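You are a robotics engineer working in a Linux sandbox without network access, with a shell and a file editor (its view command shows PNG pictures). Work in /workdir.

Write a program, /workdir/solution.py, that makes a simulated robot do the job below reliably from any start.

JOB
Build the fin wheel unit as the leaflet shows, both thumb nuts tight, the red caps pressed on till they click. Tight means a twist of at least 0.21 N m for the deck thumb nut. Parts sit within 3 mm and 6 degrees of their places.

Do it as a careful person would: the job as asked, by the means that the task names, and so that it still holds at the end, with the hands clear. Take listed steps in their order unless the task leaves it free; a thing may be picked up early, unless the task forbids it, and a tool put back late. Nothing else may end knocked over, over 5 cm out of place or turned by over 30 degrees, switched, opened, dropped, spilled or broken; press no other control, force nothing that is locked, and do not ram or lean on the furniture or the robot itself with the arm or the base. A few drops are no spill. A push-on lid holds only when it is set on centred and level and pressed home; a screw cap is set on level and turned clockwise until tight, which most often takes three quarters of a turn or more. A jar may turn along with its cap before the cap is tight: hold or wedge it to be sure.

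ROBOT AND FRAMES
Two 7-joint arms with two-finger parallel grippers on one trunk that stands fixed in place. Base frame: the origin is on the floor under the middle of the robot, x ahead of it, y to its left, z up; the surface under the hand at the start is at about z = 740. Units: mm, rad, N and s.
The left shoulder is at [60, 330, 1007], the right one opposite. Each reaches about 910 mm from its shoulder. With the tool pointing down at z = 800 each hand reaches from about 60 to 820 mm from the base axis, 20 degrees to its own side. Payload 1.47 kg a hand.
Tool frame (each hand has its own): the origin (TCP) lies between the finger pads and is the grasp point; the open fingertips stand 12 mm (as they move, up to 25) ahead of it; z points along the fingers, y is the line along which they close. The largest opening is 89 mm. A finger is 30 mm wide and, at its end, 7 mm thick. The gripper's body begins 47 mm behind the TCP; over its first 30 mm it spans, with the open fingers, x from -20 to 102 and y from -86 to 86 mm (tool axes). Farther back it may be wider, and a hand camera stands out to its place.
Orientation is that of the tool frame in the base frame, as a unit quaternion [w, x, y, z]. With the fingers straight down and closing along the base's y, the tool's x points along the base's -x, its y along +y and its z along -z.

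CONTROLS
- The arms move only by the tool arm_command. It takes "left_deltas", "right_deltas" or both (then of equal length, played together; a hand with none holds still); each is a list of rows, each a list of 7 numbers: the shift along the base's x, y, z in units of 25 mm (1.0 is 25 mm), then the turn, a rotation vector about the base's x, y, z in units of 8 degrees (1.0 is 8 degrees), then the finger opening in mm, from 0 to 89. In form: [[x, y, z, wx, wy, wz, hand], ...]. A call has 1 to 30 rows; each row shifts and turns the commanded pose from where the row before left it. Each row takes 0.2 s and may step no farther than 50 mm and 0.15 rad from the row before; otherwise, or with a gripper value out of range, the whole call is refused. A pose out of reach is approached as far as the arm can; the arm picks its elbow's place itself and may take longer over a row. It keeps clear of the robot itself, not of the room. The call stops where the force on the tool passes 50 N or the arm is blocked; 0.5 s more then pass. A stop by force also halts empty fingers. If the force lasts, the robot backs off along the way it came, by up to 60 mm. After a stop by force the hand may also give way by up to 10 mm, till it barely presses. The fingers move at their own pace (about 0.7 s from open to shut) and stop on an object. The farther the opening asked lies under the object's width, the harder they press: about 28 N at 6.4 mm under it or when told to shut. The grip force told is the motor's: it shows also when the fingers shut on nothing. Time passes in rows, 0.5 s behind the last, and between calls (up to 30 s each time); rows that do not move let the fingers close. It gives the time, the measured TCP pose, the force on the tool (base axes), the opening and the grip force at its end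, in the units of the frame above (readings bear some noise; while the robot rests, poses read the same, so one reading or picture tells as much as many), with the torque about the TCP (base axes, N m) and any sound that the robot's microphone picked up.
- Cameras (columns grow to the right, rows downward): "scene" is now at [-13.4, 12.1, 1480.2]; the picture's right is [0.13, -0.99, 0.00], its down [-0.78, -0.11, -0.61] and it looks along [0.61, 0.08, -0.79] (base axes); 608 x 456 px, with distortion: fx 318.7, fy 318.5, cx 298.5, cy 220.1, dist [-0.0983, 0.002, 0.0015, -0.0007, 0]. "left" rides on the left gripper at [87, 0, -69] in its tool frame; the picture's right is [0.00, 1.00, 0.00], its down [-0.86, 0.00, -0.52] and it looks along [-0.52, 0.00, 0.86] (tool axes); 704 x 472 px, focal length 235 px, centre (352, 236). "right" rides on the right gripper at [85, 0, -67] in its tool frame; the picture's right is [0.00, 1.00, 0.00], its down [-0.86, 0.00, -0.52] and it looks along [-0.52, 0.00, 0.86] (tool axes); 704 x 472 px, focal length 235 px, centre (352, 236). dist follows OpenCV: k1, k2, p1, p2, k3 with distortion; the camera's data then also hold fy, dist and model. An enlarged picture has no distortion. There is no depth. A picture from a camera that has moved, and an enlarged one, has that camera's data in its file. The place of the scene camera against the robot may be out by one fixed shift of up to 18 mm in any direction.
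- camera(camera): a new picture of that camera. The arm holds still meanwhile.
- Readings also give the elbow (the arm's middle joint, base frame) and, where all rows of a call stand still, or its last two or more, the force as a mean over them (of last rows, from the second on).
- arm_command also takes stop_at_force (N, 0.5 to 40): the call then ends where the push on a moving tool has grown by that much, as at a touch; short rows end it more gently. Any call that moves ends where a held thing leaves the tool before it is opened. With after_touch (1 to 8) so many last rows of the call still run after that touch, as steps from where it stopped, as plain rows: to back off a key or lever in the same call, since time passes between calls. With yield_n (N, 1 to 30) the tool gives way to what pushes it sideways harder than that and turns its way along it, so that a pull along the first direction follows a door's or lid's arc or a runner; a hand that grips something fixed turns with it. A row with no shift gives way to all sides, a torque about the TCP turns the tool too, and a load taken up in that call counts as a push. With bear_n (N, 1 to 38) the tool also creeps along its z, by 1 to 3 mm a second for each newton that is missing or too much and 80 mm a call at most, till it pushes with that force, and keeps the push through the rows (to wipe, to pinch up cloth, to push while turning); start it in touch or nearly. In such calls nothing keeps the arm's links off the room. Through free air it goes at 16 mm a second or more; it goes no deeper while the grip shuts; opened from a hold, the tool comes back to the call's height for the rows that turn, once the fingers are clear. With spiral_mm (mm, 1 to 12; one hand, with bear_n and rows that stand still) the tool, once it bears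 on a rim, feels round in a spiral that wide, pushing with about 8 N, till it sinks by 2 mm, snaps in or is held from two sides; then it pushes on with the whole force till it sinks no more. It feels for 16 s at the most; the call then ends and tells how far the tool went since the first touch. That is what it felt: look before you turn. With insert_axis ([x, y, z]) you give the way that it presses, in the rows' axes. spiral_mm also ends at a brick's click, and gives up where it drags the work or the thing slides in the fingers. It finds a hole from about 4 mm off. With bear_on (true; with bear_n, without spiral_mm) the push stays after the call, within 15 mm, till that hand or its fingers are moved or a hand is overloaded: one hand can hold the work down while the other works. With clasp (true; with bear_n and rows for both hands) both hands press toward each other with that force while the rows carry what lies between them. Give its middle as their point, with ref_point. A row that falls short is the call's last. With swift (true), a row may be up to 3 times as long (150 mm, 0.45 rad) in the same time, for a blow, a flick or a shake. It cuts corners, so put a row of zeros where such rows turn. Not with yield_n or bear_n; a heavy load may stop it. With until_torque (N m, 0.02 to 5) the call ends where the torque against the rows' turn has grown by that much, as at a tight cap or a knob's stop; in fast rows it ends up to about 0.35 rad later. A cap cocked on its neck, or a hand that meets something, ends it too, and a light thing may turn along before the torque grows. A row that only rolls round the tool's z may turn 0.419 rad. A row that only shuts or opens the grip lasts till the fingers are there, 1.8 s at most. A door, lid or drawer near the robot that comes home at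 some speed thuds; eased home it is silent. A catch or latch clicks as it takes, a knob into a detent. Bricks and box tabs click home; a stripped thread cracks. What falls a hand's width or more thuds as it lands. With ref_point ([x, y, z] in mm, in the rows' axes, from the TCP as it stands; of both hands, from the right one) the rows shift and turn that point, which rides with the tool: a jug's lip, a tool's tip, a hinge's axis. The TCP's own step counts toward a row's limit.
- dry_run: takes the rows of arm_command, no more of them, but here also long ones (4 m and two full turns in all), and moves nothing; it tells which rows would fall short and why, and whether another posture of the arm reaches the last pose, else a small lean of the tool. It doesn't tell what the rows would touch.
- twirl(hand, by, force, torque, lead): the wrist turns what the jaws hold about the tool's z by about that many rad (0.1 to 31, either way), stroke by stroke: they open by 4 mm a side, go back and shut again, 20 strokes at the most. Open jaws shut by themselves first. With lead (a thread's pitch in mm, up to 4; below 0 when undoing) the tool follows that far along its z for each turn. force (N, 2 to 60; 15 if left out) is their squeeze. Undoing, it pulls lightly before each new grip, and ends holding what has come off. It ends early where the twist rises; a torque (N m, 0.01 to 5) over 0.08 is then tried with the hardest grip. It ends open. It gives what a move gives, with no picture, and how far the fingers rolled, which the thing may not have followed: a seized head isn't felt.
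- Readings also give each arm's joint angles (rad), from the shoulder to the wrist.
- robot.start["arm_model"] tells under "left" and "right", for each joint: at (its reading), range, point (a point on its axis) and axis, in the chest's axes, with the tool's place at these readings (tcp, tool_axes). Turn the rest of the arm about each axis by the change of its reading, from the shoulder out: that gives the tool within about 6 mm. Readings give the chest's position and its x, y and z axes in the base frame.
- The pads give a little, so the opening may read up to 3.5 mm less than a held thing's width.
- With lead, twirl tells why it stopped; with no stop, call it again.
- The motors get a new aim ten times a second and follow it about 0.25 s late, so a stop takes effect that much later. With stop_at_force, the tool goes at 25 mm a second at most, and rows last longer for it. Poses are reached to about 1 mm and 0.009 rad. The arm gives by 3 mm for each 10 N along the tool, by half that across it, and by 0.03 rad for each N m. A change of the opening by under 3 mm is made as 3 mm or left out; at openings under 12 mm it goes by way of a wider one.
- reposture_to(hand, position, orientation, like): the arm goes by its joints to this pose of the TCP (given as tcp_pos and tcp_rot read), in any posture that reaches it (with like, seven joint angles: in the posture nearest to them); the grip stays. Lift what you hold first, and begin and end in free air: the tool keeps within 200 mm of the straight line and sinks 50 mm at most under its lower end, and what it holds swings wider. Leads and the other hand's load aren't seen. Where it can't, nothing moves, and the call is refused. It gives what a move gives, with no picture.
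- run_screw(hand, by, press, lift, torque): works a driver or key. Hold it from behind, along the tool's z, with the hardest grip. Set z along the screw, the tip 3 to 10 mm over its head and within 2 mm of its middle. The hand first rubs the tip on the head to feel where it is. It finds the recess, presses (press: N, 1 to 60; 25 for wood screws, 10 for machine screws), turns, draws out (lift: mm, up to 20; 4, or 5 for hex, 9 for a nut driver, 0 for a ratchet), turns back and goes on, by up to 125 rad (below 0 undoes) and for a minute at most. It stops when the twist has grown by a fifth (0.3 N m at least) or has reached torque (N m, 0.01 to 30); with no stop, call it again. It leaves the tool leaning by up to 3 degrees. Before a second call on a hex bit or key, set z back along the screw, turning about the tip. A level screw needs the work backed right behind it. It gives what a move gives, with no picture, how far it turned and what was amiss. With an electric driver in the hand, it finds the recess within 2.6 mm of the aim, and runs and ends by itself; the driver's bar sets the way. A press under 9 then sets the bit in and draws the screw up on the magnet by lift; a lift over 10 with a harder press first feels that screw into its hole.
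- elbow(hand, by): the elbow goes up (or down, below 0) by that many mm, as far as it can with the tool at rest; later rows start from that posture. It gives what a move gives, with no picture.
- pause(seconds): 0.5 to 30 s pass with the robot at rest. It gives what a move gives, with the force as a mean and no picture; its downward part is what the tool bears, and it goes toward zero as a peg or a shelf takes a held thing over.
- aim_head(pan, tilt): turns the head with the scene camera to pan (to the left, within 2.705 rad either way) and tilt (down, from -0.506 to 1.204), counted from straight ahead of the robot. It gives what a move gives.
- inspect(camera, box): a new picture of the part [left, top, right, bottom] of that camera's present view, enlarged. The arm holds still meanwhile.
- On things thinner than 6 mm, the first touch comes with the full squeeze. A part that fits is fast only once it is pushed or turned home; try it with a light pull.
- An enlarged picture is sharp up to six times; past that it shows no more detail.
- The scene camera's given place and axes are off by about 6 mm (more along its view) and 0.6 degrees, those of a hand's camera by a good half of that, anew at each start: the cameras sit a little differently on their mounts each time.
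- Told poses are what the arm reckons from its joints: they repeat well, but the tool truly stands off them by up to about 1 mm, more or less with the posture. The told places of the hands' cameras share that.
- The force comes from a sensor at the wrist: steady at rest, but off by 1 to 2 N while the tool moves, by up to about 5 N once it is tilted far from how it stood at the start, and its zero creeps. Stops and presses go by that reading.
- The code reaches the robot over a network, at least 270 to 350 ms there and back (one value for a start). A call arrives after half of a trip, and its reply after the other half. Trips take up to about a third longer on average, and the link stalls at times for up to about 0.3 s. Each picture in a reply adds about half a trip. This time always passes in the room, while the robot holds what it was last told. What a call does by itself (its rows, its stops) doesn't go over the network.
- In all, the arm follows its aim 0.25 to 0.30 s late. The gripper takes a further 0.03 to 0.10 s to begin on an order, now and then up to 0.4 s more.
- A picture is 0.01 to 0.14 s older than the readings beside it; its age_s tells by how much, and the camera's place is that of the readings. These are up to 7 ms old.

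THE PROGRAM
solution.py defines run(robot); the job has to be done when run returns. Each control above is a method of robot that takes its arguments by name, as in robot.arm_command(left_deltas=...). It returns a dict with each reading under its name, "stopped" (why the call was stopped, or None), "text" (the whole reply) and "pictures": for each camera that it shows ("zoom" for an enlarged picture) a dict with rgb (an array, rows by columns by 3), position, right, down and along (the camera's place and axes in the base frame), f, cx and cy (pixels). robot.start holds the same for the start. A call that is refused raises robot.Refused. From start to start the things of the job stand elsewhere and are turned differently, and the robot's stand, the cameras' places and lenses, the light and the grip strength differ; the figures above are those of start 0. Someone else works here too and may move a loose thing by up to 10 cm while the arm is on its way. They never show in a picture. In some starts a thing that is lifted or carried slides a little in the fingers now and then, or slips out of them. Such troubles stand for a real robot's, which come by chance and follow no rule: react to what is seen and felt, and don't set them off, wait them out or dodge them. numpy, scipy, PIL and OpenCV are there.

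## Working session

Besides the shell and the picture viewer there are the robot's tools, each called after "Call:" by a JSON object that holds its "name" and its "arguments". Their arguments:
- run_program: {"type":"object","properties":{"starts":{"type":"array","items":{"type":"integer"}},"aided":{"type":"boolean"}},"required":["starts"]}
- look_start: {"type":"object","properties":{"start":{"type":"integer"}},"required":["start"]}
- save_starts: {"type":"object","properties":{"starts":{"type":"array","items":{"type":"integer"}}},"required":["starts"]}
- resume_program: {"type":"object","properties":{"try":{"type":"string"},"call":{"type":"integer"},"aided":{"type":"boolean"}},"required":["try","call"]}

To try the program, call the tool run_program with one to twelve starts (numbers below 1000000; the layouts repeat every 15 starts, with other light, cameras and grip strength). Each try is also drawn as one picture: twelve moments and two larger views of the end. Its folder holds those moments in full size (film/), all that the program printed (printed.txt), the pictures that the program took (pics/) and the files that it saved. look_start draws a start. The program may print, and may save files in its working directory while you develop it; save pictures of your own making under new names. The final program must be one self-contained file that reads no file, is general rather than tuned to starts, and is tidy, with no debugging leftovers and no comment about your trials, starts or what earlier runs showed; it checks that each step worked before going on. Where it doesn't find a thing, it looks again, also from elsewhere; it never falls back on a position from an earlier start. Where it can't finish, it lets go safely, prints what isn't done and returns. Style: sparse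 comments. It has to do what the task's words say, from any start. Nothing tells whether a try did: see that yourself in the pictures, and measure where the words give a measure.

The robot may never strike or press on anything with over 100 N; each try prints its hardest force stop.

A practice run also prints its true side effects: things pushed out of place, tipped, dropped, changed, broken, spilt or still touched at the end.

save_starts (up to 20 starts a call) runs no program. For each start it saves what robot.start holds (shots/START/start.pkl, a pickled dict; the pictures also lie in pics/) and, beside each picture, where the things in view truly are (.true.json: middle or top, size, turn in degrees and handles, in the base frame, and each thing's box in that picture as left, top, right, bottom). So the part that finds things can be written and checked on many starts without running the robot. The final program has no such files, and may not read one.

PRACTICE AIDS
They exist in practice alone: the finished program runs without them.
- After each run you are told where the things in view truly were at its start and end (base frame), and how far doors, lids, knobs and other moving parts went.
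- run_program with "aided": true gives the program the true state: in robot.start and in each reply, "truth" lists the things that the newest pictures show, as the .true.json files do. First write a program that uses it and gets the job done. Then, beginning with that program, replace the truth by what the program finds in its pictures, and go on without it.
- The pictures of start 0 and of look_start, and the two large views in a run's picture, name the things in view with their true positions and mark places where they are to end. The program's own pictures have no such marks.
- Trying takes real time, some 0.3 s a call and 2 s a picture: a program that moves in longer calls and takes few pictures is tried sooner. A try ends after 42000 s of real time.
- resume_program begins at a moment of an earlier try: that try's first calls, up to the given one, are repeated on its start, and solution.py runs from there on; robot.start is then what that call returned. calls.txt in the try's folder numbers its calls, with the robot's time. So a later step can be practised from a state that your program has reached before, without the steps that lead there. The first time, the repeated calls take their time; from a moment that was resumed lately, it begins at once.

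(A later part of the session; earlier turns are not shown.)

```bash
cd /workdir && cat src/b_vision.py
```

```text
# ---------------------------------------------------------------- seeing

def sample(image, uv, outside=cv2.BORDER_CONSTANT):
    uv = np.clip(uv, -9, 9999).astype(np.float32)
    return cv2.remap(image, uv[..., 0], uv[..., 1], cv2.INTER_LINEAR, borderMode=outside)


class View:
    """A picture without distortion, its camera corrected by mount, and the hand that may stand in it."""

    def __init__(self, picture, mount, hand=None):
        self.told = picture["position"], np.column_stack([picture[k] for k in ("right", "down", "along")])
        self.f, self.centre = picture["f"], np.array([picture["cx"], picture["cy"]])
        self.image = cv2.GaussianBlur(picture["rgb"].astype(np.float32), (0, 0), 0.8)
        self.size = np.array(self.image.shape[1::-1])
        self.hand = hand
        self.correct(mount)

    def correct(self, mount):
        pos, axes = self.told
        self.pos, self.axes = pos + axes @ mount[:3], axes @ turn(mount[3:])

    def project(self, points):
        local = (points - self.pos) @ self.axes
        return self.f * local[..., :2] / np.maximum(local[..., 2:], 1.0) + self.centre

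    def scale(self, point):
        """Pixels per mm at a point."""
        return self.f / max((point - self.pos) @ self.axes[:, 2], 1.0)

    def shows(self, points):
        uv = self.project(points)
        seen = np.all((uv > 2) & (uv < self.size - 3), axis=-1)
        if self.hand:
            pos, axes, opening = self.hand
            start, eye = (points - pos) @ axes, (self.pos - pos) @ axes
            way = eye - start + 1e-9
            for low, high in finger_boxes(opening) + [PALM * (1.2, 1.2, 1)]:
                a, b = (low - 0.8 - start) / way, (high + 0.8 - start) / way
                enter, leave = np.minimum(a, b).max(-1), np.maximum(a, b).min(-1)
                seen &= (enter > leave) | (leave < 0) | (enter > 1)
        return seen

    def grain(self, sigma):
        """The direction of the edges, as a doubled angle weighted by their clearness."""
        tone = cv2.GaussianBlur(np.sqrt(self.image + 8), (0, 0), sigma)
        gy, gx = np.gradient(tone, axis=(0, 1))
        power = (gx * gx + gy * gy).sum(2)
        doubled = np.dstack([(gx * gx - gy * gy).sum(2), (2 * gx * gy).sum(2)])
        floor = max(12 * np.median(power), (0.12 / sigma) ** 2)
        return cv2.GaussianBlur(doubled / (power + floor)[..., None], (0, 0), sigma).astype(np.float32)

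    def colours(self):
        """Masks of the kit's colours, told from the mat's green in the same picture."""
        r, g, b = cv2.split(self.image + 3)
        warm, cool = np.log(r / g), np.log(b / g)
        greenish = (warm < -0.15) & (cool < 0.15) & (warm + cool < -0.55) & (g > 20)
        if greenish.mean() < 0.02:
            mat_warm, mat_cool, mat_light = -0.8, -0.2, np.median(g)
        else:
            mat_warm, mat_cool, mat_light = (np.median(c[greenish]) for c in (warm, cool, g))
        warm, cool, light = warm - mat_warm, cool - mat_cool, g / mat_light
        cold = warm < max(-0.55 * mat_warm, 0.42)
        red = (warm > 0.9 - 0.9 * mat_warm) & (r > 0.45 * mat_light) & (cool > -0.7)
        gold = (warm > 0.7) & (cool < -0.55) & (r > 0.45 * mat_light)
        blue = cold & (cool > 0.38) & (b > 0.45 * mat_light)
        green = cold & ~blue & (light > 0.4)
        rest = ~(red | gold | blue | green)
        masks = dict(red=red, gold=gold, blue=blue, green=green, light=rest & (light > 0.95), dark=rest & (light <= 0.95))
        masks.update(clear=green | blue, unlit=~masks["light"])
        return masks


def unhidden(view, part, others=()):
    """Which of the part's edge samples the camera can see."""
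    points = part.point(part.shape.edges[:, :3])
    seen = view.shows(points)
    for body in (part, *others):
        start = (points - body.pos) @ body.axes
        way = (view.pos - points) @ body.axes + 1e-9
        for x, y, radius, bottom, top in body.shape.solids:
            a, b = (bottom + 0.2 - start[:, 2]) / way[:, 2], (top - 0.2 - start[:, 2]) / way[:, 2]
            enter, leave = np.maximum(np.minimum(a, b), 0), np.maximum(a, b)
            off = start[:, :2] - (x, y)
            nearest = np.clip(-(off * way[:, :2]).sum(1) / (way[:, :2] ** 2).sum(1), enter, leave)
            miss = np.linalg.norm(off + nearest[:, None] * way[:, :2], axis=1)
            seen &= (leave < enter) | (miss > radius - 0.15)
    return seen


def projected(view, edges, pos, axes):
    """Where edge samples lie in the picture and their inward normals there, for one pose or many."""
    points = pos[..., None, :] + edges[:, :3] @ np.swapaxes(axes, -1, -2)
    uv = view.project(points)
    along = unit(view.project(points + 0.2 * edges[:, 3:6] @ np.swapaxes(axes, -1, -2)) - uv)
    return uv, np.stack([along[..., 1], -along[..., 0]], -1)


def best_pose(view, grain, edges, positions, axes):
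    """Of many poses, the one whose edges agree best with the picture."""
    positions, axes = np.broadcast_arrays(np.asarray(positions)[..., None], np.asarray(axes))
    positions, axes = positions[..., 0].reshape(-1, 3), axes.reshape(-1, 3, 3)
    scores = []
    for k in range(0, len(axes), 2000):
        uv, n = projected(view, edges, positions[k:k + 2000], axes[k:k + 2000])
        g = sample(grain, uv)
        scores.append((g[..., 0] * (n[..., 0] ** 2 - n[..., 1] ** 2) + g[..., 1] * 2 * n[..., 0] * n[..., 1]).mean(1))
    best = np.argmax(np.concatenate(scores))
    return positions[best], axes[best]


def match_edges(view, part, reach, others=()):
    """For the visible edge samples: the picture's edge within reach mm across them, and how clear it is."""
    edges = part.shape.edges[unhidden(view, part, others)]
    if len(edges) < 12:
        return edges[:0, :3], np.zeros((0, 2)), np.zeros((0, 2)), np.zeros(0)
    uv, normal = projected(view, edges, part.pos, part.axes)
    pixels = max(reach * view.scale(part.pos), 2.0)
    offsets = np.arange(-np.ceil(pixels) - 1, np.ceil(pixels) + 1.1, 0.5)
    line = uv[:, None] + offsets[:, None] * normal[:, None]
    side = normal[:, None, ::-1] * (1, -1)
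    profile = sum(sample(view.image, line + k * side, cv2.BORDER_REPLICATE) for k in (-1, 0, 1)) / 3
    slope = (profile[:, 2:] - profile[:, :-2]) / np.sqrt(profile.mean((1, 2), keepdims=True) + 8)
    offsets, inside = offsets[1:-1], edges[:, None, 6:9]
    strength = np.where(inside.any(2), (slope * inside).sum(2), np.linalg.norm(slope, axis=2))
    k = 1 + np.argmax((strength * np.exp(-(offsets / pixels) ** 2))[:, 1:-1], axis=1)
    rows = np.arange(len(k))
    for _ in range(2):
        k = np.clip(k + np.argmax([strength[rows, k + d] for d in (-1, 0, 1)], axis=0) - 1, 1, len(offsets) - 2)
    before, peak, after = (strength[rows, k + d] for d in (-1, 0, 1))
    fine = np.clip(0.25 * (after - before) / np.maximum(2 * peak - before - after, 1e-6), -0.5, 0.5)
    weight = np.clip(peak / 0.6 - 0.3, 0, 1) * (peak >= np.maximum(before, after))
    return edges[:, :3], uv + (offsets[k] + fine)[:, None] * normal, normal, weight


def misfit(view, part, matches):
    """The matched edges' distances from the part's, in mm."""
    points, targets, normal, _ = matches
    return ((view.project(part.point(points)) - targets) * normal).sum(1) / view.scale(part.pos)


def settle(errors, weights, x, slacks):
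    """Robust least squares. x is in units of its prior spread; slacks are the errors expected, round by round."""
    for slack in slacks:
        e = errors(x)
        slopes = np.column_stack([(errors(x + 1e-3 * d) - e) / 1e-3 for d in np.eye(len(x))])
        w = weights / (slack ** 2 + e ** 2)
        x = x - np.linalg.solve(slopes.T * w @ slopes + np.eye(len(x)), slopes.T * w @ e + x)
    return x


def refine(view, part, freedom, frame=np.eye(3), others=(), reaches=(1.5, 0.8, 0.5)):
    """Fits the part's pose to the picture's edges.

    freedom: how far it may shift along (mm) and turn about (degrees) the frame's axes. Sets fit, the share
    of its visible edges that were found.
    """
    freedom = np.asarray(freedom, float)
    free = freedom > 0

    def moved(x):
        change = np.zeros(6)
        change[free] = x * freedom[free]
        return part.moved(frame @ change[:3], turn(frame @ np.radians(change[3:])))

    x = np.zeros(free.sum())
    for reach in reaches:
        matches = match_edges(view, moved(x), reach, others)
        if not len(matches[0]):
            return Part(part.shape, part.pos, part.axes)
        x = settle(lambda x: misfit(view, moved(x), matches), matches[3] / 3, x, np.array([0.6, 0.3, 0.25]) * reach)
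    found = moved(x)
    close = abs(misfit(view, found, matches)) < max(part.shape.vague, 0.7 / view.scale(found.pos))
    found.fit = float((close * matches[3]).sum() / max(len(close), 40))
    return found


def spread(limit, step):
    n = int(round(limit / step))
    return np.arange(-n, n + 1) * step


def locate(view, guess, within, others=(), freedom=(3, 3, 0, 0, 0, 5)):
    """The exact place and spin of an upright part that stands within so many mm of the guess."""
    shape, pos, axes = guess.shape, guess.pos, guess.axes
    edges = shape.edges[unhidden(view, guess, others)]
    if len(edges) < 30:
        return Part(shape, pos, axes)
    grain = view.grain(max(1.0, 0.45 * view.scale(pos)))
    places = pos + np.array(list(product(spread(within, 0.7), spread(within, 0.7), [0])))
    if shape is PLATE:
        pos, axes = best_pose(view, grain, edges[::4], places, np.array([spin(a) @ axes for a in spread(3, 0.75)])[:, None])
    else:
        plain = edges[edges[:, 9] == 0]
        pos, axes = best_pose(view, grain, plain if len(plain) else edges, places, axes)
        if shape.period:
            spins = np.array([spin(a) @ axes for a in spread(shape.period / 2, 1.5)])
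            pos, axes = best_pose(view, grain, shape.edges[shape.edges[:, 9] == 1], pos, spins)
    return refine(view, Part(shape, pos, axes), np.multiply(freedom, [1] * 5 + [shape.period > 0]), others=others)


def locate_held(view, guess, frame):
    """The pose of a held part, which may have slid between the pads. They close along the frame's y."""
    shape, places = guess.shape, [guess.pos]
    edges = shape.edges[unhidden(view, guess)]
    if len(edges) > 20:
        across = np.cross(frame[:, 1], unit(guess.pos - view.pos))
        shifts = spread(6, 0.5)[:, None, None] * across + spread(2, 0.5)[:, None] * frame[:, 1]
        grain = view.grain(max(1.0, 0.45 * view.scale(guess.pos)))
        places.append(best_pose(view, grain, edges, guess.pos + shifts, guess.axes)[0])
    fits = [refine(view, Part(shape, pos, guess.axes), (1 + k, 1, 0.8 + k, 0, 0.3, 3 * (shape.period > 0)), frame,
                   reaches=(2, 1, 0.5)) for k, pos in enumerate(places)]
    return fits[-1] if fits[-1].fit > fits[0].fit + 0.12 else fits[0]


def locate_on_pin(view, seat, others, highest):
    """The pose of a part that may sit on its pin, up to so many mm above its seat."""
    shape = seat.shape
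    edges = shape.edges[unhidden(view, seat, others)]
    if len(edges) < 20:
        return Part(shape, seat.pos, seat.axes)
    grain = view.grain(max(1.0, 0.45 * view.scale(seat.pos)))
    plain = edges[edges[:, 9] == 0]
    pos, axes = best_pose(view, grain, plain, seat.pos + UP * np.arange(-2, highest, 0.7)[:, None], seat.axes)
    if shape.period == 60:
        spins = np.array([spin(a) @ axes for a in spread(30, 1.5)])
        pos, axes = best_pose(view, grain, shape.edges[shape.edges[:, 9] == 1], pos, spins)
    return refine(view, Part(shape, pos, axes), (0.3, 0.3, 5, 0, 0, 3 * (shape.period > 0)), others=others,
                  reaches=(2, 1, 0.5))


def disc(radius, inner=0.0):
    n = int(np.ceil(radius))
    r = np.hypot(*np.mgrid[-n:n + 1, -n:n + 1])
    return ((r <= radius) & (r >= inner)).astype(np.uint8)


class Map:
    """What some views show of a patch of the table, seen from above. The screens are known parts that hide some."""
    CELL = 2.0

    def __init__(self, views, low, high, screens=()):
        self.views, self.low = views, np.array(low, float)
        self.screens = [body for part in screens for body in part.outlines()]
        xs, ys = (np.arange(a, b, self.CELL) for a, b in zip(low, high))
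        self.xy = np.stack(np.meshgrid(xs, ys, indexing="ij"), -1)
        self.masks = [view.colours() for view in views]
        self.levels = {}

    def level(self, height):
        """For each view, the pixels of the cells at that height and which cells are taken from it."""
        if height not in self.levels:
            points = np.dstack([self.xy, np.full(self.xy.shape[:2], TABLE_Z + height)])
            taken, self.levels[height] = np.zeros(points.shape[:2], bool), []
            for view in self.views:
                seen = view.shows(points) & ~taken & ~self.shadow(view.pos, TABLE_Z + height)
                taken |= seen
                self.levels[height].append((view.project(points), seen))
        return self.levels[height]

    def shadow(self, eye, z):
        hidden = np.zeros(self.xy.shape[:2], np.uint8)
        for body in self.screens:
            if body[:, 2].max() > z:
                cast = eye + (body - eye) * ((z - eye[2]) / (np.maximum(body[:, 2:], z) - eye[2]))
                cv2.fillConvexPoly(hidden, cv2.convexHull(np.column_stack(self.cell(cast)[::-1]).astype(np.int32)), 1)
        return self.grown(hidden, 2)

    def seen(self, height):
        return sum(seen.astype(np.float32) for _, seen in self.level(height))

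    def colour(self, name, height):
        return sum(sample(masks[name].astype(np.float32), uv) * seen
                   for masks, (uv, seen) in zip(self.masks, self.level(height)))

    def cell(self, points):
        index = np.round((np.asarray(points)[..., :2] - self.low) / self.CELL).astype(int)
        return tuple(np.moveaxis(np.clip(index, 0, np.array(self.xy.shape[:2]) - 1), -1, 0))

    def regions(self, mask):
        count, labels = cv2.connectedComponents(mask.astype(np.uint8))
        return [labels == k for k in range(1, count)]

    def rectangle(self, region):
        """Middle, length, width and heading of the rectangle round a region."""
        corners = cv2.boxPoints(cv2.minAreaRect(self.xy[region].astype(np.float32)))
        short, long = sorted((corners[1] - corners[0], corners[2] - corners[1]), key=np.linalg.norm)
        return corners.mean(0), np.linalg.norm(long), np.linalg.norm(short), heading(long)

    def bulky(self, mask, size):
        return cv2.morphologyEx(mask.astype(np.uint8), cv2.MORPH_OPEN, disc(size / 2 / self.CELL)) > 0

    def base(self):
        """The blue base, placed by its five orange collars."""
        blue = cv2.morphologyEx((self.colour("blue", 16) > 0.5).astype(np.uint8), cv2.MORPH_CLOSE, disc(8))
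        regions = [r for r in self.regions(self.bulky(blue, 50)) if r.sum() * self.CELL ** 2 > 12000]
        if not regions:
            return None
        region = max(regions, key=np.sum)
        orange = self.colour("gold", COLLAR_Z) + self.colour("red", COLLAR_Z) + 0.4 * self.colour("dark", COLLAR_Z)
        near = cv2.filter2D(orange, -1, disc(5) / disc(5).sum())
        centres, best = self.xy[region], None
        for yaw in spread(30, 2):
            collars = np.array(SHAFTS + [IDLER_PIN]) @ spin(yaw)[:2, :2].T
            score = np.sqrt(np.maximum(near[self.cell(centres[:, None] + collars)], 0)).mean(1)
            if best is None or score.max() > best.fit:
                best = Part(BASE, at_height(centres[score.argmax()], TABLE_Z), spin(yaw), score.max())
        return best if best.fit > 0.3 else None

    def near(self, part, margin):
        """The cells within a margin of the part's footprint."""
        return part.gap(np.dstack([self.xy, np.full(self.xy.shape[:2], TABLE_Z)])) < margin

    def grown(self, mask, margin):
        return cv2.dilate(mask.astype(np.uint8), disc(margin / self.CELL)) > 0

    def surroundings(self, base):
        """The cells beyond the free mat: floor, leaflet and bin."""
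        other = (self.colour("green", 0) < 0.5) & ~self.near(base, 30) & ~self.shadow(self.views[0].pos, TABLE_Z)
        regions = self.regions(self.bulky(cv2.morphologyEx(other.astype(np.uint8), cv2.MORPH_CLOSE, disc(1)), 80))
        outer = [r for r in regions if r[0].any() or r[-1].any() or r[:, 0].any() or r[:, -1].any()]
        outer = np.any(outer + [other & False], axis=0)
        return outer | (self.grown(outer, 12) & other)

    def plate(self, allowed):
        light = cv2.morphologyEx(((self.colour("light", 4) > 0.5) & allowed).astype(np.uint8), cv2.MORPH_CLOSE, disc(2))
        for contour in cv2.findContours(light, cv2.RETR_EXTERNAL, cv2.CHAIN_APPROX_SIMPLE)[0]:
            cv2.drawContours(light, [contour], -1, 1, -1)
        for region in self.regions(self.bulky(light, 60)):
            middle, length, width, yaw = self.rectangle(region)
            if abs(length - PLATE_SIZE[0]) < 30 and abs(width - PLATE_SIZE[1]) < 22:
                return Part(PLATE, at_height(middle, TABLE_Z), spin(yaw), 1.0)
        return None

    def small_parts(self, allowed, shapes):
        """The upright parts of these shapes whose middles lie in the allowed cells."""
        found = []
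        for shape in shapes:
            shares, evidence = [], 1
            for colour, height, inner, outer in shape.looks:
                ring = disc(outer / self.CELL, inner / self.CELL).astype(np.float32)
                hits, total = (cv2.filter2D(m, -1, ring / ring.sum())
                               for m in (self.colour(colour, height), self.seen(height)))
                shares.append((hits + 0.04) / (total + 0.06))
                evidence = np.minimum(evidence, hits + (colour == "clear"))
            body, around = np.array(shares[:-1]), shares[-1]
            score = 0.75 * body.mean(0) + 0.25 * around
            score *= allowed & (body.min(0) > 0.6) & (around > 0.4) & (evidence > 0.3)
            for _ in range(8):
                peak = np.unravel_index(score.argmax(), score.shape)
                if score[peak] < 0.78:
                    break
                off = np.linalg.norm(self.xy - self.xy[peak], axis=-1)
                weight = np.maximum(score - score[peak] + 0.03, 0) * (off < 9)
                middle = (self.xy * weight[..., None]).sum((0, 1)) / weight.sum()
                found.append(Part(shape, at_height(middle, TABLE_Z), fit=float(score[peak])))
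                score[off < 1.5 * shape.radius] = 0
        kept = []
        for part in sorted(found, key=lambda p: -p.fit - 0.1 * (p.shape is GEAR)):
            if all(apart(part.pos, k.pos) > 0.85 * (part.shape.radius + k.shape.radius) for k in kept):
                kept.append(part)
        return kept


class Trace:
    """How much each pixel of a view speaks for a stray part of this shape. Known things and beyond(points) are mute."""
    STEP = 2

    def __init__(self, view, shape, known, beyond):
        self.view, self.shape = view, shape
        masks = {name: mask[::self.STEP, ::self.STEP] for name, mask in view.colours().items()}
        self.vote = np.where(masks[shape.colour], 1.0, np.where(masks["clear"], -1.0, -0.3)).astype(np.float32)
        uv = np.dstack(np.meshgrid(*(np.arange(0, n, self.STEP) for n in view.size)))
        rays = np.dstack([(uv - view.centre) / view.f, np.ones(uv.shape[:2])]) @ view.axes.T
        ground = view.pos + rays * (TABLE_Z - view.pos[2]) / np.minimum(rays[..., 2:], -0.05)
        self.scale = view.scale(ground[len(ground) // 2, ground.shape[1] // 2]) / self.STEP
        bodies = [body for part in known for body in part.outlines()[:len(part.shape.solids)]]
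        bodies += [part.outlines()[-1] for part in known if part.shape is PLATE and shape.colour == "light"]
        mute = cv2.dilate(self.cover(bodies), disc(4 * self.scale)) > 0
        mute |= beyond(ground) & (shape.colour in ("light", "dark"))
        self.vote[(mute & ~masks["clear"]) | ~view.shows(ground)] = 0

    def cover(self, bodies):
        mask = np.zeros(self.vote.shape, np.uint8)
        for body in bodies:
            corners = np.clip(self.view.project(body) * 8 / self.STEP, -30000, 30000).astype(np.int32)
            cv2.fillConvexPoly(mask, cv2.convexHull(corners), 1, shift=3)
        return mask

    def coloured(self, part):
        """The part's outline, less a wheel's face where that mirrors the table."""
        mask = self.cover(part.outlines())
        if self.shape in WHEELS:
            ray, axis = unit(part.middle - self.view.pos), part.axes[:, 2]
            if (ray - 2 * (ray @ axis) * axis)[2] < 0.05:
                mask[self.cover([part.point(circle(23.5, self.shape.height * (ray @ axis < 0), n=24)[:, :3])]) > 0] = 0
        return mask

    def support(self, points):
        """The mean vote round each of these points."""
        around = cv2.GaussianBlur(self.vote, (0, 0), 0.3 * self.shape.radius * self.scale)
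        return sample(around, self.view.project(points) / self.STEP)

    def score(self, part):
        """The votes for the part, in square mm."""
        return cv2.sumElems(self.vote * self.coloured(part))[0] / self.scale ** 2

    def agreement(self, part):
        """The mean vote on the part, less the share of its colour just outside."""
        outline = self.cover(part.outlines())
        rim = cv2.dilate(outline, disc(5 * self.scale)) - cv2.dilate(outline, disc(1.5 * self.scale))
        return cv2.mean(self.vote, self.coloured(part))[0] - cv2.mean(np.maximum(self.vote, 0), rim)[0]


def hole_below(views, cap):
    """Above zero if the cap's dark hole is seen in its underside rather than in its top."""
    evidence = 0.0
    for view, (height, sign) in product(views, ((0, 1), (CAP.height - 0.7, -1))):
        facing = -sign * unit(view.pos - cap.middle) @ cap.axes[:, 2]
        spots = [cap.point([circle(r, height)[:, :3] for r in radii]) for radii in ((1, 2, 3, 4), (7, 8, 9))]
        middle, ring = (sample(view.image[..., 0], view.project(points)) + 1 for points in spots)
        evidence += sign * max(facing - 0.1, 0) * np.clip(0.7 - np.percentile(middle, 5) / np.median(ring), -0.2, 0.4)
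    return evidence


def locate_stray(traces, near, known):
    """The pose of a part that lies anyhow near a point, from its outline in several views."""
    shape, views = traces[0].shape, [trace.view for trace in traces]
    cells = at_height(near, TABLE_Z) + np.array(list(product(spread(60, 4), spread(60, 4), np.arange(6, 95, 4))))
    cells = cells[np.min([thing.gap(cells) for thing in known], axis=0) > 0]
    middle = cells[np.argmax(sum(trace.support(cells[None])[0] for trace in traces) - 0.002 * cells[:, 2])]

    def rated(part):
        part.pos[2] += max(TABLE_Z - part.bottom, 0)
        part.fit = sum(trace.score(part) for trace in traces)
        return part

    def polished(part, steps):
        for mm in steps:
            for _ in range(8):
                before = part
                for way in np.vstack([np.eye(3), -np.eye(3)]):
                    tries = part.moved(mm * way), part.moved(0, turn(1.3 * mm / shape.radius * part.axes @ way))
                    part = max(part, *map(rated, tries), key=lambda p: p.fit)
                if part is before:
                    break
        return part

    if shape is PLATE:
        turns, steps = [spin(yaw) for yaw in range(0, 180, 20)], [12, 4]
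    else:
        leans = [(0, 0), (180, 0), *product((45, 90, 135), range(0, 360, 45))]
        turns, steps = [spin(way) @ turn([0, np.radians(lean), 0]) for lean, way in leans], [4]
    start = Part(shape, middle - UP * shape.height / 2)
    rough = sorted((polished(rated(start.moved(0, rotation)), steps) for rotation in turns), key=lambda p: -p.fit)
    best = max((polished(part, [2, 1, 0.5]) for part in rough[:6]), key=lambda p: p.fit)
    if (shape is CAP and hole_below(views, best) < 0) or (shape in WHEELS and lean_of(best.axes) > 90):
        best = best.moved(0, turn(np.pi * best.axes[:, 0]))
    if shape is PLATE:
        best = max((refine(view, best, (3, 3, 3, 3, 3, 3), reaches=(4, 2, 1, 0.6)) for view in views), key=lambda p: p.fit)
    best.fit = float(np.mean([trace.agreement(best) for trace in traces]))
    return best


def calibrate(views, base, mount, base_freedom):
    """The camera's mount and the base's pose that agree with all the views, and the share of edges that fit."""
    matched = []
    for view in views:
        view.correct(mount)
        guess = Map([view], base.pos[:2] - (140, 200), base.pos[:2] + (140, 200)).base()
        if guess:
            guess = refine(view, guess, (10, 10, 20, 0, 0, 5), reaches=(5, 4, 3))
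            guess = refine(view, guess, (10, 10, 20, 1, 1, 5), reaches=(3, 2, 1, 0.6))
            if guess.fit > 0.45:
                matched.append((view, match_edges(view, guess, 0.6)))
    if not matched:
        return mount, base, 0
    freedom = np.array([8, 8, 12, 0.008, 0.008, 0.008, *base_freedom])

    def moved(x):
        change = x * freedom
        for view, _ in matched:
            view.correct(change[:6])
        return change[:6], Part(BASE, base.pos + change[6:9], spin(change[9]) @ base.axes)

    def errors(x):
        part = moved(x)[1]
        return np.concatenate([misfit(view, part, m) for view, m in matched])

    weights = np.concatenate([m[3] for _, m in matched]) / 30
    x = settle(errors, weights, np.zeros(10), (20, 5, 2, 1, 0.6, 0.4, 0.4, 0.4))
    mount, base = moved(x)
    good = sum(np.median(abs(misfit(view, base, m))[m[3] > 0.5]) < max(0.4, 0.6 / view.scale(base.pos))
               for view, m in matched)
    return mount, base, good
```

```bash
cd /workdir && cat src/c_arm.py src/d_plan.py
```

```text
# ---------------------------------------------------------------- arms

OPEN = 89.0
ARM_LENGTH, WRIST_BACK, WRIST_SIDE = 648.0, 247.0, 76.0
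PALM, LENS_BRACKET, FLANGE = np.array([((-22, -46, -80), (22, 46, -47)), ((22, -28, -110), (120, 28, -54)),
                                       ((-58, -50, -130), (58, 50, -77))])


def tip_ahead(opening):
    return float(np.interp(opening, [0, 10, 28, 40, 49, 55, 70, 89],
                           [24.5, 25.2, 25.2, 24.2, 23.0, 22.0, 18.8, 12.3]))


def finger_boxes(opening):
    """Boxes (low and high corner, tool frame) that hold the fingers and their links."""
    tip, half = tip_ahead(opening), opening / 2
    boxes = []
    for inner, outer, front, back in ((0, 7.5, 0, 14), (0, 12, 14, 28), (0, 16, 28, 42), (2, 30, 42, 58), (0, 44, 58, 85)):
        for side in (1, -1):
            ys = sorted((side * (half + inner), side * (half + outer)))
            boxes.append((np.array([-15, ys[0], tip - back]), np.array([15, ys[1], tip - front])))
    return boxes


class Arm:
    def __init__(self, robot, side):
        self.robot, self.side = robot, side
        self.sign = 1 if side == "left" else -1
        start = robot.start
        self.shoulder = np.array(start["chest position"]) + start["arm_model"][side]["point"][0]
        self.opening = OPEN
        self.mount = np.zeros(6)
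        self.base = None                 # as this arm reckons it
        self.held = self.source = None   # the held part in the tool frame, and as it stood on the table
        self.reach = ARM_LENGTH
        self.parked = self.clicked = False
        self.read(start)
        self.aim, self.aim_axes = self.pos, self.axes
        self.lens = (start["pictures"][side]["position"] - self.pos) @ self.axes
        self.lens_axes = self.axes.T @ np.column_stack([start["pictures"][side][k] for k in ("right", "down", "along")])

    def read(self, reply):
        w, x, y, z = reply[self.side + "_tcp_rot"]
        self.axes = Rotation.from_quat([x, y, z, w]).as_matrix()
        self.pos = np.array(reply[self.side + "_tcp_pos"], float)
        self.force = np.array(reply[self.side + "_ft_force"], float)
        self.torque = np.array(reply[self.side + "_ft_torque"], float)
        self.width = reply[self.side + "_gripper_width"]
        self.joints = reply[self.side + "_joint angles"]
        self.clicked |= any(sound in reply["text"] for sound in ("snap", "click"))
        return reply

    def point(self, local):
        return self.pos + self.axes @ local

    def camera(self):
        return self.point(self.lens + self.lens_axes @ self.mount[:3]), self.axes @ self.lens_axes

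    def viewpoint(self, target, roll=0.0, more_tilt=0.0):
        """A pose in reach and clear of the table from which the camera sees the target."""
        for tilt in range(5, 60, 3):
            axes = tool_axes(self.bearing(target), tilt + more_tilt) @ spin(roll)
            pos = target - axes @ (self.lens + 200 * turn([0, np.radians(-20), 0]) @ UP)
            pos[2] = max(pos[2], TABLE_Z + 130)
            if self.spare_reach(pos, axes) > 15:
                break
        return pos, axes

    def bearing(self, pos):
        return heading(pos - self.shoulder)

    def spare_reach(self, pos, axes):
        """How far the arm could still stretch at this pose."""
        back = pos - WRIST_BACK * axes[:, 2] - self.shoulder
        along = back @ axes[:, 2]
        across = np.linalg.norm(back - along * axes[:, 2])
        return self.reach - np.hypot(along, across - WRIST_SIDE)

    def send(self, steps, **options):
        """Plays (shift, rotation vector) steps and keeps track of the commanded pose. Tells if a touch ended them."""
        for first in range(0, len(steps), 30):
            chunk = steps[first:first + 30]
            rows = [[*map(float, np.divide(shift, 25)), *map(float, np.degrees(rot) / 8), float(self.opening)]
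                    for shift, rot in chunk]
            reply = self.read(self.robot.arm_command(**{self.side + "_deltas": rows}, **options))
            if 'heard' in reply['text'] and 'snap' not in reply['text']: dbg('  HEARD', dbg_text(reply), self.pos)  #dbg
            if 'out of reach' in reply['text']: dbg('  SHORT', dbg_text(reply), self.pos)  #dbg
            if reply['stopped'] and 'as much as was asked' not in reply['stopped']: dbg('  STOP', reply['stopped'], self.pos)  #dbg
            stopped, way = reply["stopped"], np.sum([shift for shift, _ in chunk], axis=0)
            if self.held and ("left the tool" in str(stopped) or self.width < self.held.shape.grip - 8):
                name, self.held = self.held.shape.name, None
                self.trust_reading(1.0)
                raise Trouble(f"the {name} slipped out")
            if stopped and "stop_at_force" not in options:
                self.trust_reading(1.0)
                raise Trouble(f"the {self.side} arm was stopped: {stopped}")
            if stopped:
                self.aim = self.aim + unit(way) * (unit(way) @ (self.pos - self.aim))
                self.trust_reading(0.0)
                return True
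            self.aim = self.aim + way
            for _, rot in chunk:
                self.aim_axes = turn(rot) @ self.aim_axes
            self.trust_reading(0.0 if options else 0.25)
        return False

    def trust_reading(self, share):
        """Draws the reckoned commanded pose toward the measured one; all the way where they disagree."""
        if np.linalg.norm(self.force) > 6 and share < 1:
            return
        if not self.is_at(self.aim, self.aim_axes, 5, 1.5):
            if share < 1: dbg('  OFF', self.pos - self.aim, np.degrees(turn_of(self.axes @ self.aim_axes.T)))  #dbg
            share = 1.0
        self.aim = self.aim + share * (self.pos - self.aim)
        self.aim_axes = turn(share * turn_of(self.axes @ self.aim_axes.T)) @ self.aim_axes

    def fingers(self, opening):
        self.opening = min(max(opening, 0.0), OPEN)
        self.send([(np.zeros(3), np.zeros(3))])

    def shift(self, by, step=25.0, **options):
        n = max(1, int(np.ceil(np.linalg.norm(by) / step)))
        return self.send([(np.divide(by, n), np.zeros(3))] * n, **options)

    def path(self, pos, axes, step):
        """Steps to a pose. The wrist unwinds past the arm's bearing and the way bends in where reach is short."""
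        yaw0, yaw1 = heading(self.aim_axes[:, 1]) + 90, heading(axes[:, 1]) + 90
        wound = self.bearing(self.aim) + self.sign * np.clip(np.degrees(self.joints[6]), -90, 90)
        yaw0 = wound + wrap(yaw0 - wound)
        yaw1 = self.bearing(pos) + wrap(yaw1 - self.bearing(pos))
        rest = spin(-yaw0) @ self.aim_axes
        swing = turn_of(spin(-yaw1) @ axes @ rest.T)
        angle = np.radians(abs(yaw1 - yaw0)) + np.linalg.norm(swing)
        n = max(1, int(np.ceil(max(np.linalg.norm(pos - self.aim) / step, angle / 0.14))))
        poses = [(self.aim, self.aim_axes)]
        for k in np.arange(1, n + 1) / n:
            p = self.aim + k * (pos - self.aim)
            a = spin(yaw0 + k * (yaw1 - yaw0)) @ turn(k * swing) @ rest
            short = min(self.spare_reach(p, a), 0.0) if k < 1 else 0.0
            poses.append((p + 1.2 * short * unit(at_height(p - self.shoulder, 0)), a))
        steps = []
        for (p0, a0), (p1, a1) in zip(poses, poses[1:]):
            parts = int(np.linalg.norm(p1 - p0) // 48) + 1
            steps += [((p1 - p0) / parts, turn_of(a1 @ a0.T) / parts)] * parts
        return steps

    def move(self, pos, axes=None, step=35.0, **options):
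        return self.send(self.path(np.asarray(pos, float), self.aim_axes if axes is None else axes, step), **options)

    def is_at(self, pos, axes, mm, degrees):
        off = np.degrees(np.linalg.norm(turn_of(axes @ self.axes.T)))
        return np.linalg.norm(pos - self.pos) < mm and off < degrees

    def twirl(self, **options):
        stopped = self.read(self.robot.twirl(hand=self.side, **options))["stopped"]
        dbg('  twirl', self.pos, stopped, dbg_nuts(self))  #dbg
        self.opening = self.width
        self.trust_reading(1.0)
        return stopped or ""

    def try_twist(self, axes, enough):
        """Grips what stands between the fingers and gives the clockwise twist that it holds against."""
        self.move(self.aim, axes)
        opening, zero, twist = self.opening, self.torque[2], 0.0
        self.fingers(0)
        for _ in range(10):
            self.send([(np.zeros(3), -np.radians(1.5) * UP)])
            twist = max(twist, self.torque[2] - zero)
            if twist > enough:
                break
        self.fingers(opening)
        dbg('  twist', _, round(twist, 3), zero, dbg_nuts(self))  #dbg
        return twist

    def twisted(self):
        """The shoulder is on its way round to the end of its first joint."""
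        return abs(self.joints[0]) > (2.0 if self.joints[1] > 0 else 1.1)

    def untwist(self):
        x, y, z, w = Rotation.from_matrix(self.aim_axes).as_quat()
        like = [-self.sign * np.radians(self.bearing(self.aim)), 0, 0, 2.1, 0, 1.1, 0]
        try:
            self.read(self.robot.reposture_to(hand=self.side, position=list(map(float, self.aim)),
                                              orientation=list(map(float, (w, x, y, z))), like=list(map(float, like))))
            self.trust_reading(1.0)
        except self.robot.Refused as refusal:
            print("The arm keeps its posture:", refusal)
        dbg('UNTWIST', self.side, self.joints)  #dbg
# ---------------------------------------------------------------- planning grips

PLAY = 5.0
TILTS = (0, 6, 12, 18, 24, 30, 36, 42, 48)
TURNOVER_TILTS = (-30, -15, 0, 15, 30, 45, 60)
CARRY_Z = TABLE_Z + 92
LEAFLET_LEAN = 0.27


def hand_points(opening):
    """Points on the hand's outside, in the tool frame."""
    points = []
    for k, (low, high) in enumerate(finger_boxes(opening) + [PALM, LENS_BRACKET, FLANGE]):
        step = 5 if k < 6 else 10
        grid = np.array(list(product(*(np.linspace(a, b, int((b - a) // step) + 2) for a, b in zip(low, high)))))
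        points.append(grid[(np.isclose(grid, low) | np.isclose(grid, high)).sum(1) >= 1 + (k < 10)])
        points.append(grid[np.isclose(grid[:, 2], high[2])])
    return np.unique(np.vstack(points), axis=0)


def grip_pose(part, yaw, tilt):
    """The tool's pose on a standing part. A tilted hand takes it with the lower corner of its pads."""
    axes, corner = part.axes @ tool_axes(yaw - part.yaw, tilt), 8 * min(1, tilt / 25)
    height = part.shape.tips + (15 - corner) * np.sin(np.radians(tilt))
    return part.point(UP * height) - axes @ (-corner, 0, tip_ahead(part.shape.grip)), axes


class Room:
    """What the hand has to keep clear of: things, and the walls that stand behind the free mat."""

    def __init__(self, things, table, outside, base):
        self.things, self.table, self.base = things, table, base
        walls = outside & (table.xy[..., 0] > base.pos[0] + 90)
        self.wall_gap = cv2.distanceTransform((~walls).astype(np.uint8), cv2.DIST_L2, 5) * table.CELL

    def clearance(self, points, without=None):
        """The least gap for each row of a batch of point sets that differ in x and y only."""
        at_leaflet = abs(points[..., 1] - self.base.pos[1]) < 280
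        leaning = (at_leaflet * LEAFLET_LEAN * (points[..., 2] - TABLE_Z))[..., None] * (1, 0, 0)
        gaps = self.wall_gap[self.table.cell(points - leaning)].min(1) - 5
        for thing in self.things:
            low = points[:, points[0, :, 2] < thing.pos[2] + thing.shape.height + 12]
            if thing is not without and low.size and thing.gap(low[:, ::7]).min() < 40:
                gaps = np.minimum(gaps, thing.gap(low).min(1))
        return gaps

    @staticmethod
    def reaches(arm, pos, axes, margin):
        """The arm gets to this pose and to carrying height above it."""
        spare = [arm.spare_reach(p, axes) for p in (pos, at_height(pos, max(pos[2], CARRY_Z + 40)))]
        return margin < min(spare) < 400 and abs(wrap(heading(axes[:, 1]) + 90 - arm.bearing(pos))) < 130

    def ease(self, arm, part, yaws, tilt):
        """How good it is to hold the part where it stands, for each yaw; -inf where it can't be done."""
        poses = [grip_pose(part, yaw, tilt) for yaw in yaws]
        lift = UP * max(CARRY_Z - part.pos[2], 0)
        spare = np.array([min(arm.spare_reach(p, a), arm.spare_reach(p + lift, a)) for p, a in poses])
        roll = abs(wrap(np.asarray(yaws) - arm.bearing(part.pos)))
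        fine = (spare > 6) & (roll < 130)
        scores = np.full(len(yaws), -np.inf)
        if fine.any():
            hand = hand_points(part.shape.grip + 2 * PLAY)
            gap = self.clearance(np.array([p + hand @ a.T for (p, a), ok in zip(poses, fine) if ok]), part)
            scores[fine] = np.where(gap > 1.0, -12 / (np.clip(gap, 0, 12) + 1), -np.inf)
        return scores - 0.008 * roll - 12 / np.clip(spare, 1, 40)


@dataclass
class Grip:
    arm: Arm
    part: Part
    tilt: float
    yaw: float
    turned: float     # by how much the part is turned on its way
    score: float


def plan_grip(room, arms, part, seat, tilts, match_spin):
    """The best way to take the part and to set it on the seat, or None."""
    period = part.shape.period if match_spin else 0
    yaws = part.yaw + np.array([0, 180]) if part.shape is PLATE else np.arange(-180, 180, 4.0)
    turns = seat.yaw - part.yaw + np.arange(0, 360, period) if period else np.arange(0, 360, 4.0)
    best = None
    for arm, tilt in product(arms, tilts):
        if best and best.score > -2.5 - 0.07 * tilt:
            continue
        taking = room.ease(arm, part, yaws, tilt)
        if not np.isfinite(taking).any():
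            continue
        ends, index = np.unique(np.round(wrap(yaws[:, None] + turns), 3), return_inverse=True)
        setting = room.ease(arm, seat, ends, tilt)[index.reshape(len(yaws), -1)]
        scores = taking[:, None] + setting - 0.07 * tilt - 0.6 * arm.parked
        i, j = np.unravel_index(scores.argmax(), scores.shape)
        if np.isfinite(scores[i, j]) and (best is None or scores[i, j] > best.score):
            best = Grip(arm, part, tilt, yaws[i], wrap(turns[j]), scores[i, j])
    return best



@dataclass
class Turnover:
    arm: Arm
    take: tuple       # the tool's pose on the fallen part
    put: tuple        # and where it sets it down
    opening: float
    result: Part


def plan_turnover(room, arms, part, spots):
    """The best way to take a fallen part by its widest ring and set it down more upright, or just elsewhere."""
    shape = part.shape
    _, _, radius, bottom, top = max(shape.solids, key=lambda solid: solid[2])
    waist, corners, lean = part.point(UP * (bottom + top) / 2), np.vstack(part.outlines()), lean_of(part.axes)
    options = []
    for yaw, tilt in product(heading(part.axes[:, 2]) + np.arange(0, 360, 15), TURNOVER_TILTS):
        axes, slope = tool_axes(yaw, tilt), np.radians(abs(tilt))
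        width = 2 * abs((corners - waist) @ axes[:, 1]).max()
        bite = min((waist[2] - part.bottom - 1.5) / (np.cos(slope) + np.sin(slope)), 8)
        pos = waist - axes @ (np.sign(tilt) * (bite - 15), 0, tip_ahead(width) - bite)
        opening, skew = min(width + 2 * PLAY + 2, OPEN), np.arcsin(min(abs(part.axes[:, 2] @ axes[:, 1]), 1))
        able = [arm for arm in arms if room.reaches(arm, pos, axes, 6)]
        gap = room.clearance((pos + hand_points(opening) @ axes.T)[None])[0] if able and bite > 3 else 0
        for arm, later in product(able if gap > 1 else (), TURNOVER_TILTS if skew < 0.2 else [tilt]):
            held = part.seen_from(Part(None, pos, axes))
            result = held.carried_by(Part(None, np.zeros(3), tool_axes(0, later)))
            tips = np.array([[15, 0, tip_ahead(width)], [-15, 0, tip_ahead(width)]]) @ tool_axes(0, later).T
            drop, after = max(result.bottom - tips[:, 2].min(), 0), lean_of(result.axes)
            if after < (10 if shape is NUT else 44):
                cost = 0.03 * after + 0.6 * drop
            elif lean > 135 and after < 105:
                cost = 12 + 0.05 * after + 0.6 * drop
            elif later == tilt:
                cost = 30
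            else:
                continue
            cost += 8 * np.sin(2 * skew) + 12 / (min(gap, 12) + 1) + 8 / bite + 0.02 * (abs(tilt) + abs(later))
            cost += 0.008 * abs(wrap(yaw - arm.bearing(pos))) + 0.6 * arm.parked
            options.append((cost, arm, (pos, axes), opening, held, later, min(result.bottom, tips[:, 2].min())))
    for _, arm, take, opening, held, later, lowest in sorted(options, key=lambda option: option[0]):
        for spot, roll in product(spots, (0, 30, -30, 60, -60)):
            axes = tool_axes(arm.bearing(spot.pos) + roll, later)
            pos = at_height(spot.pos - axes @ held.middle, TABLE_Z - lowest)
            if room.reaches(arm, pos, axes, 15) and room.clearance((pos + hand_points(opening) @ axes.T)[None])[0] > 10:
                return Turnover(arm, take, (pos, axes), opening, held.carried_by(Part(None, pos, axes)))
    return None
```

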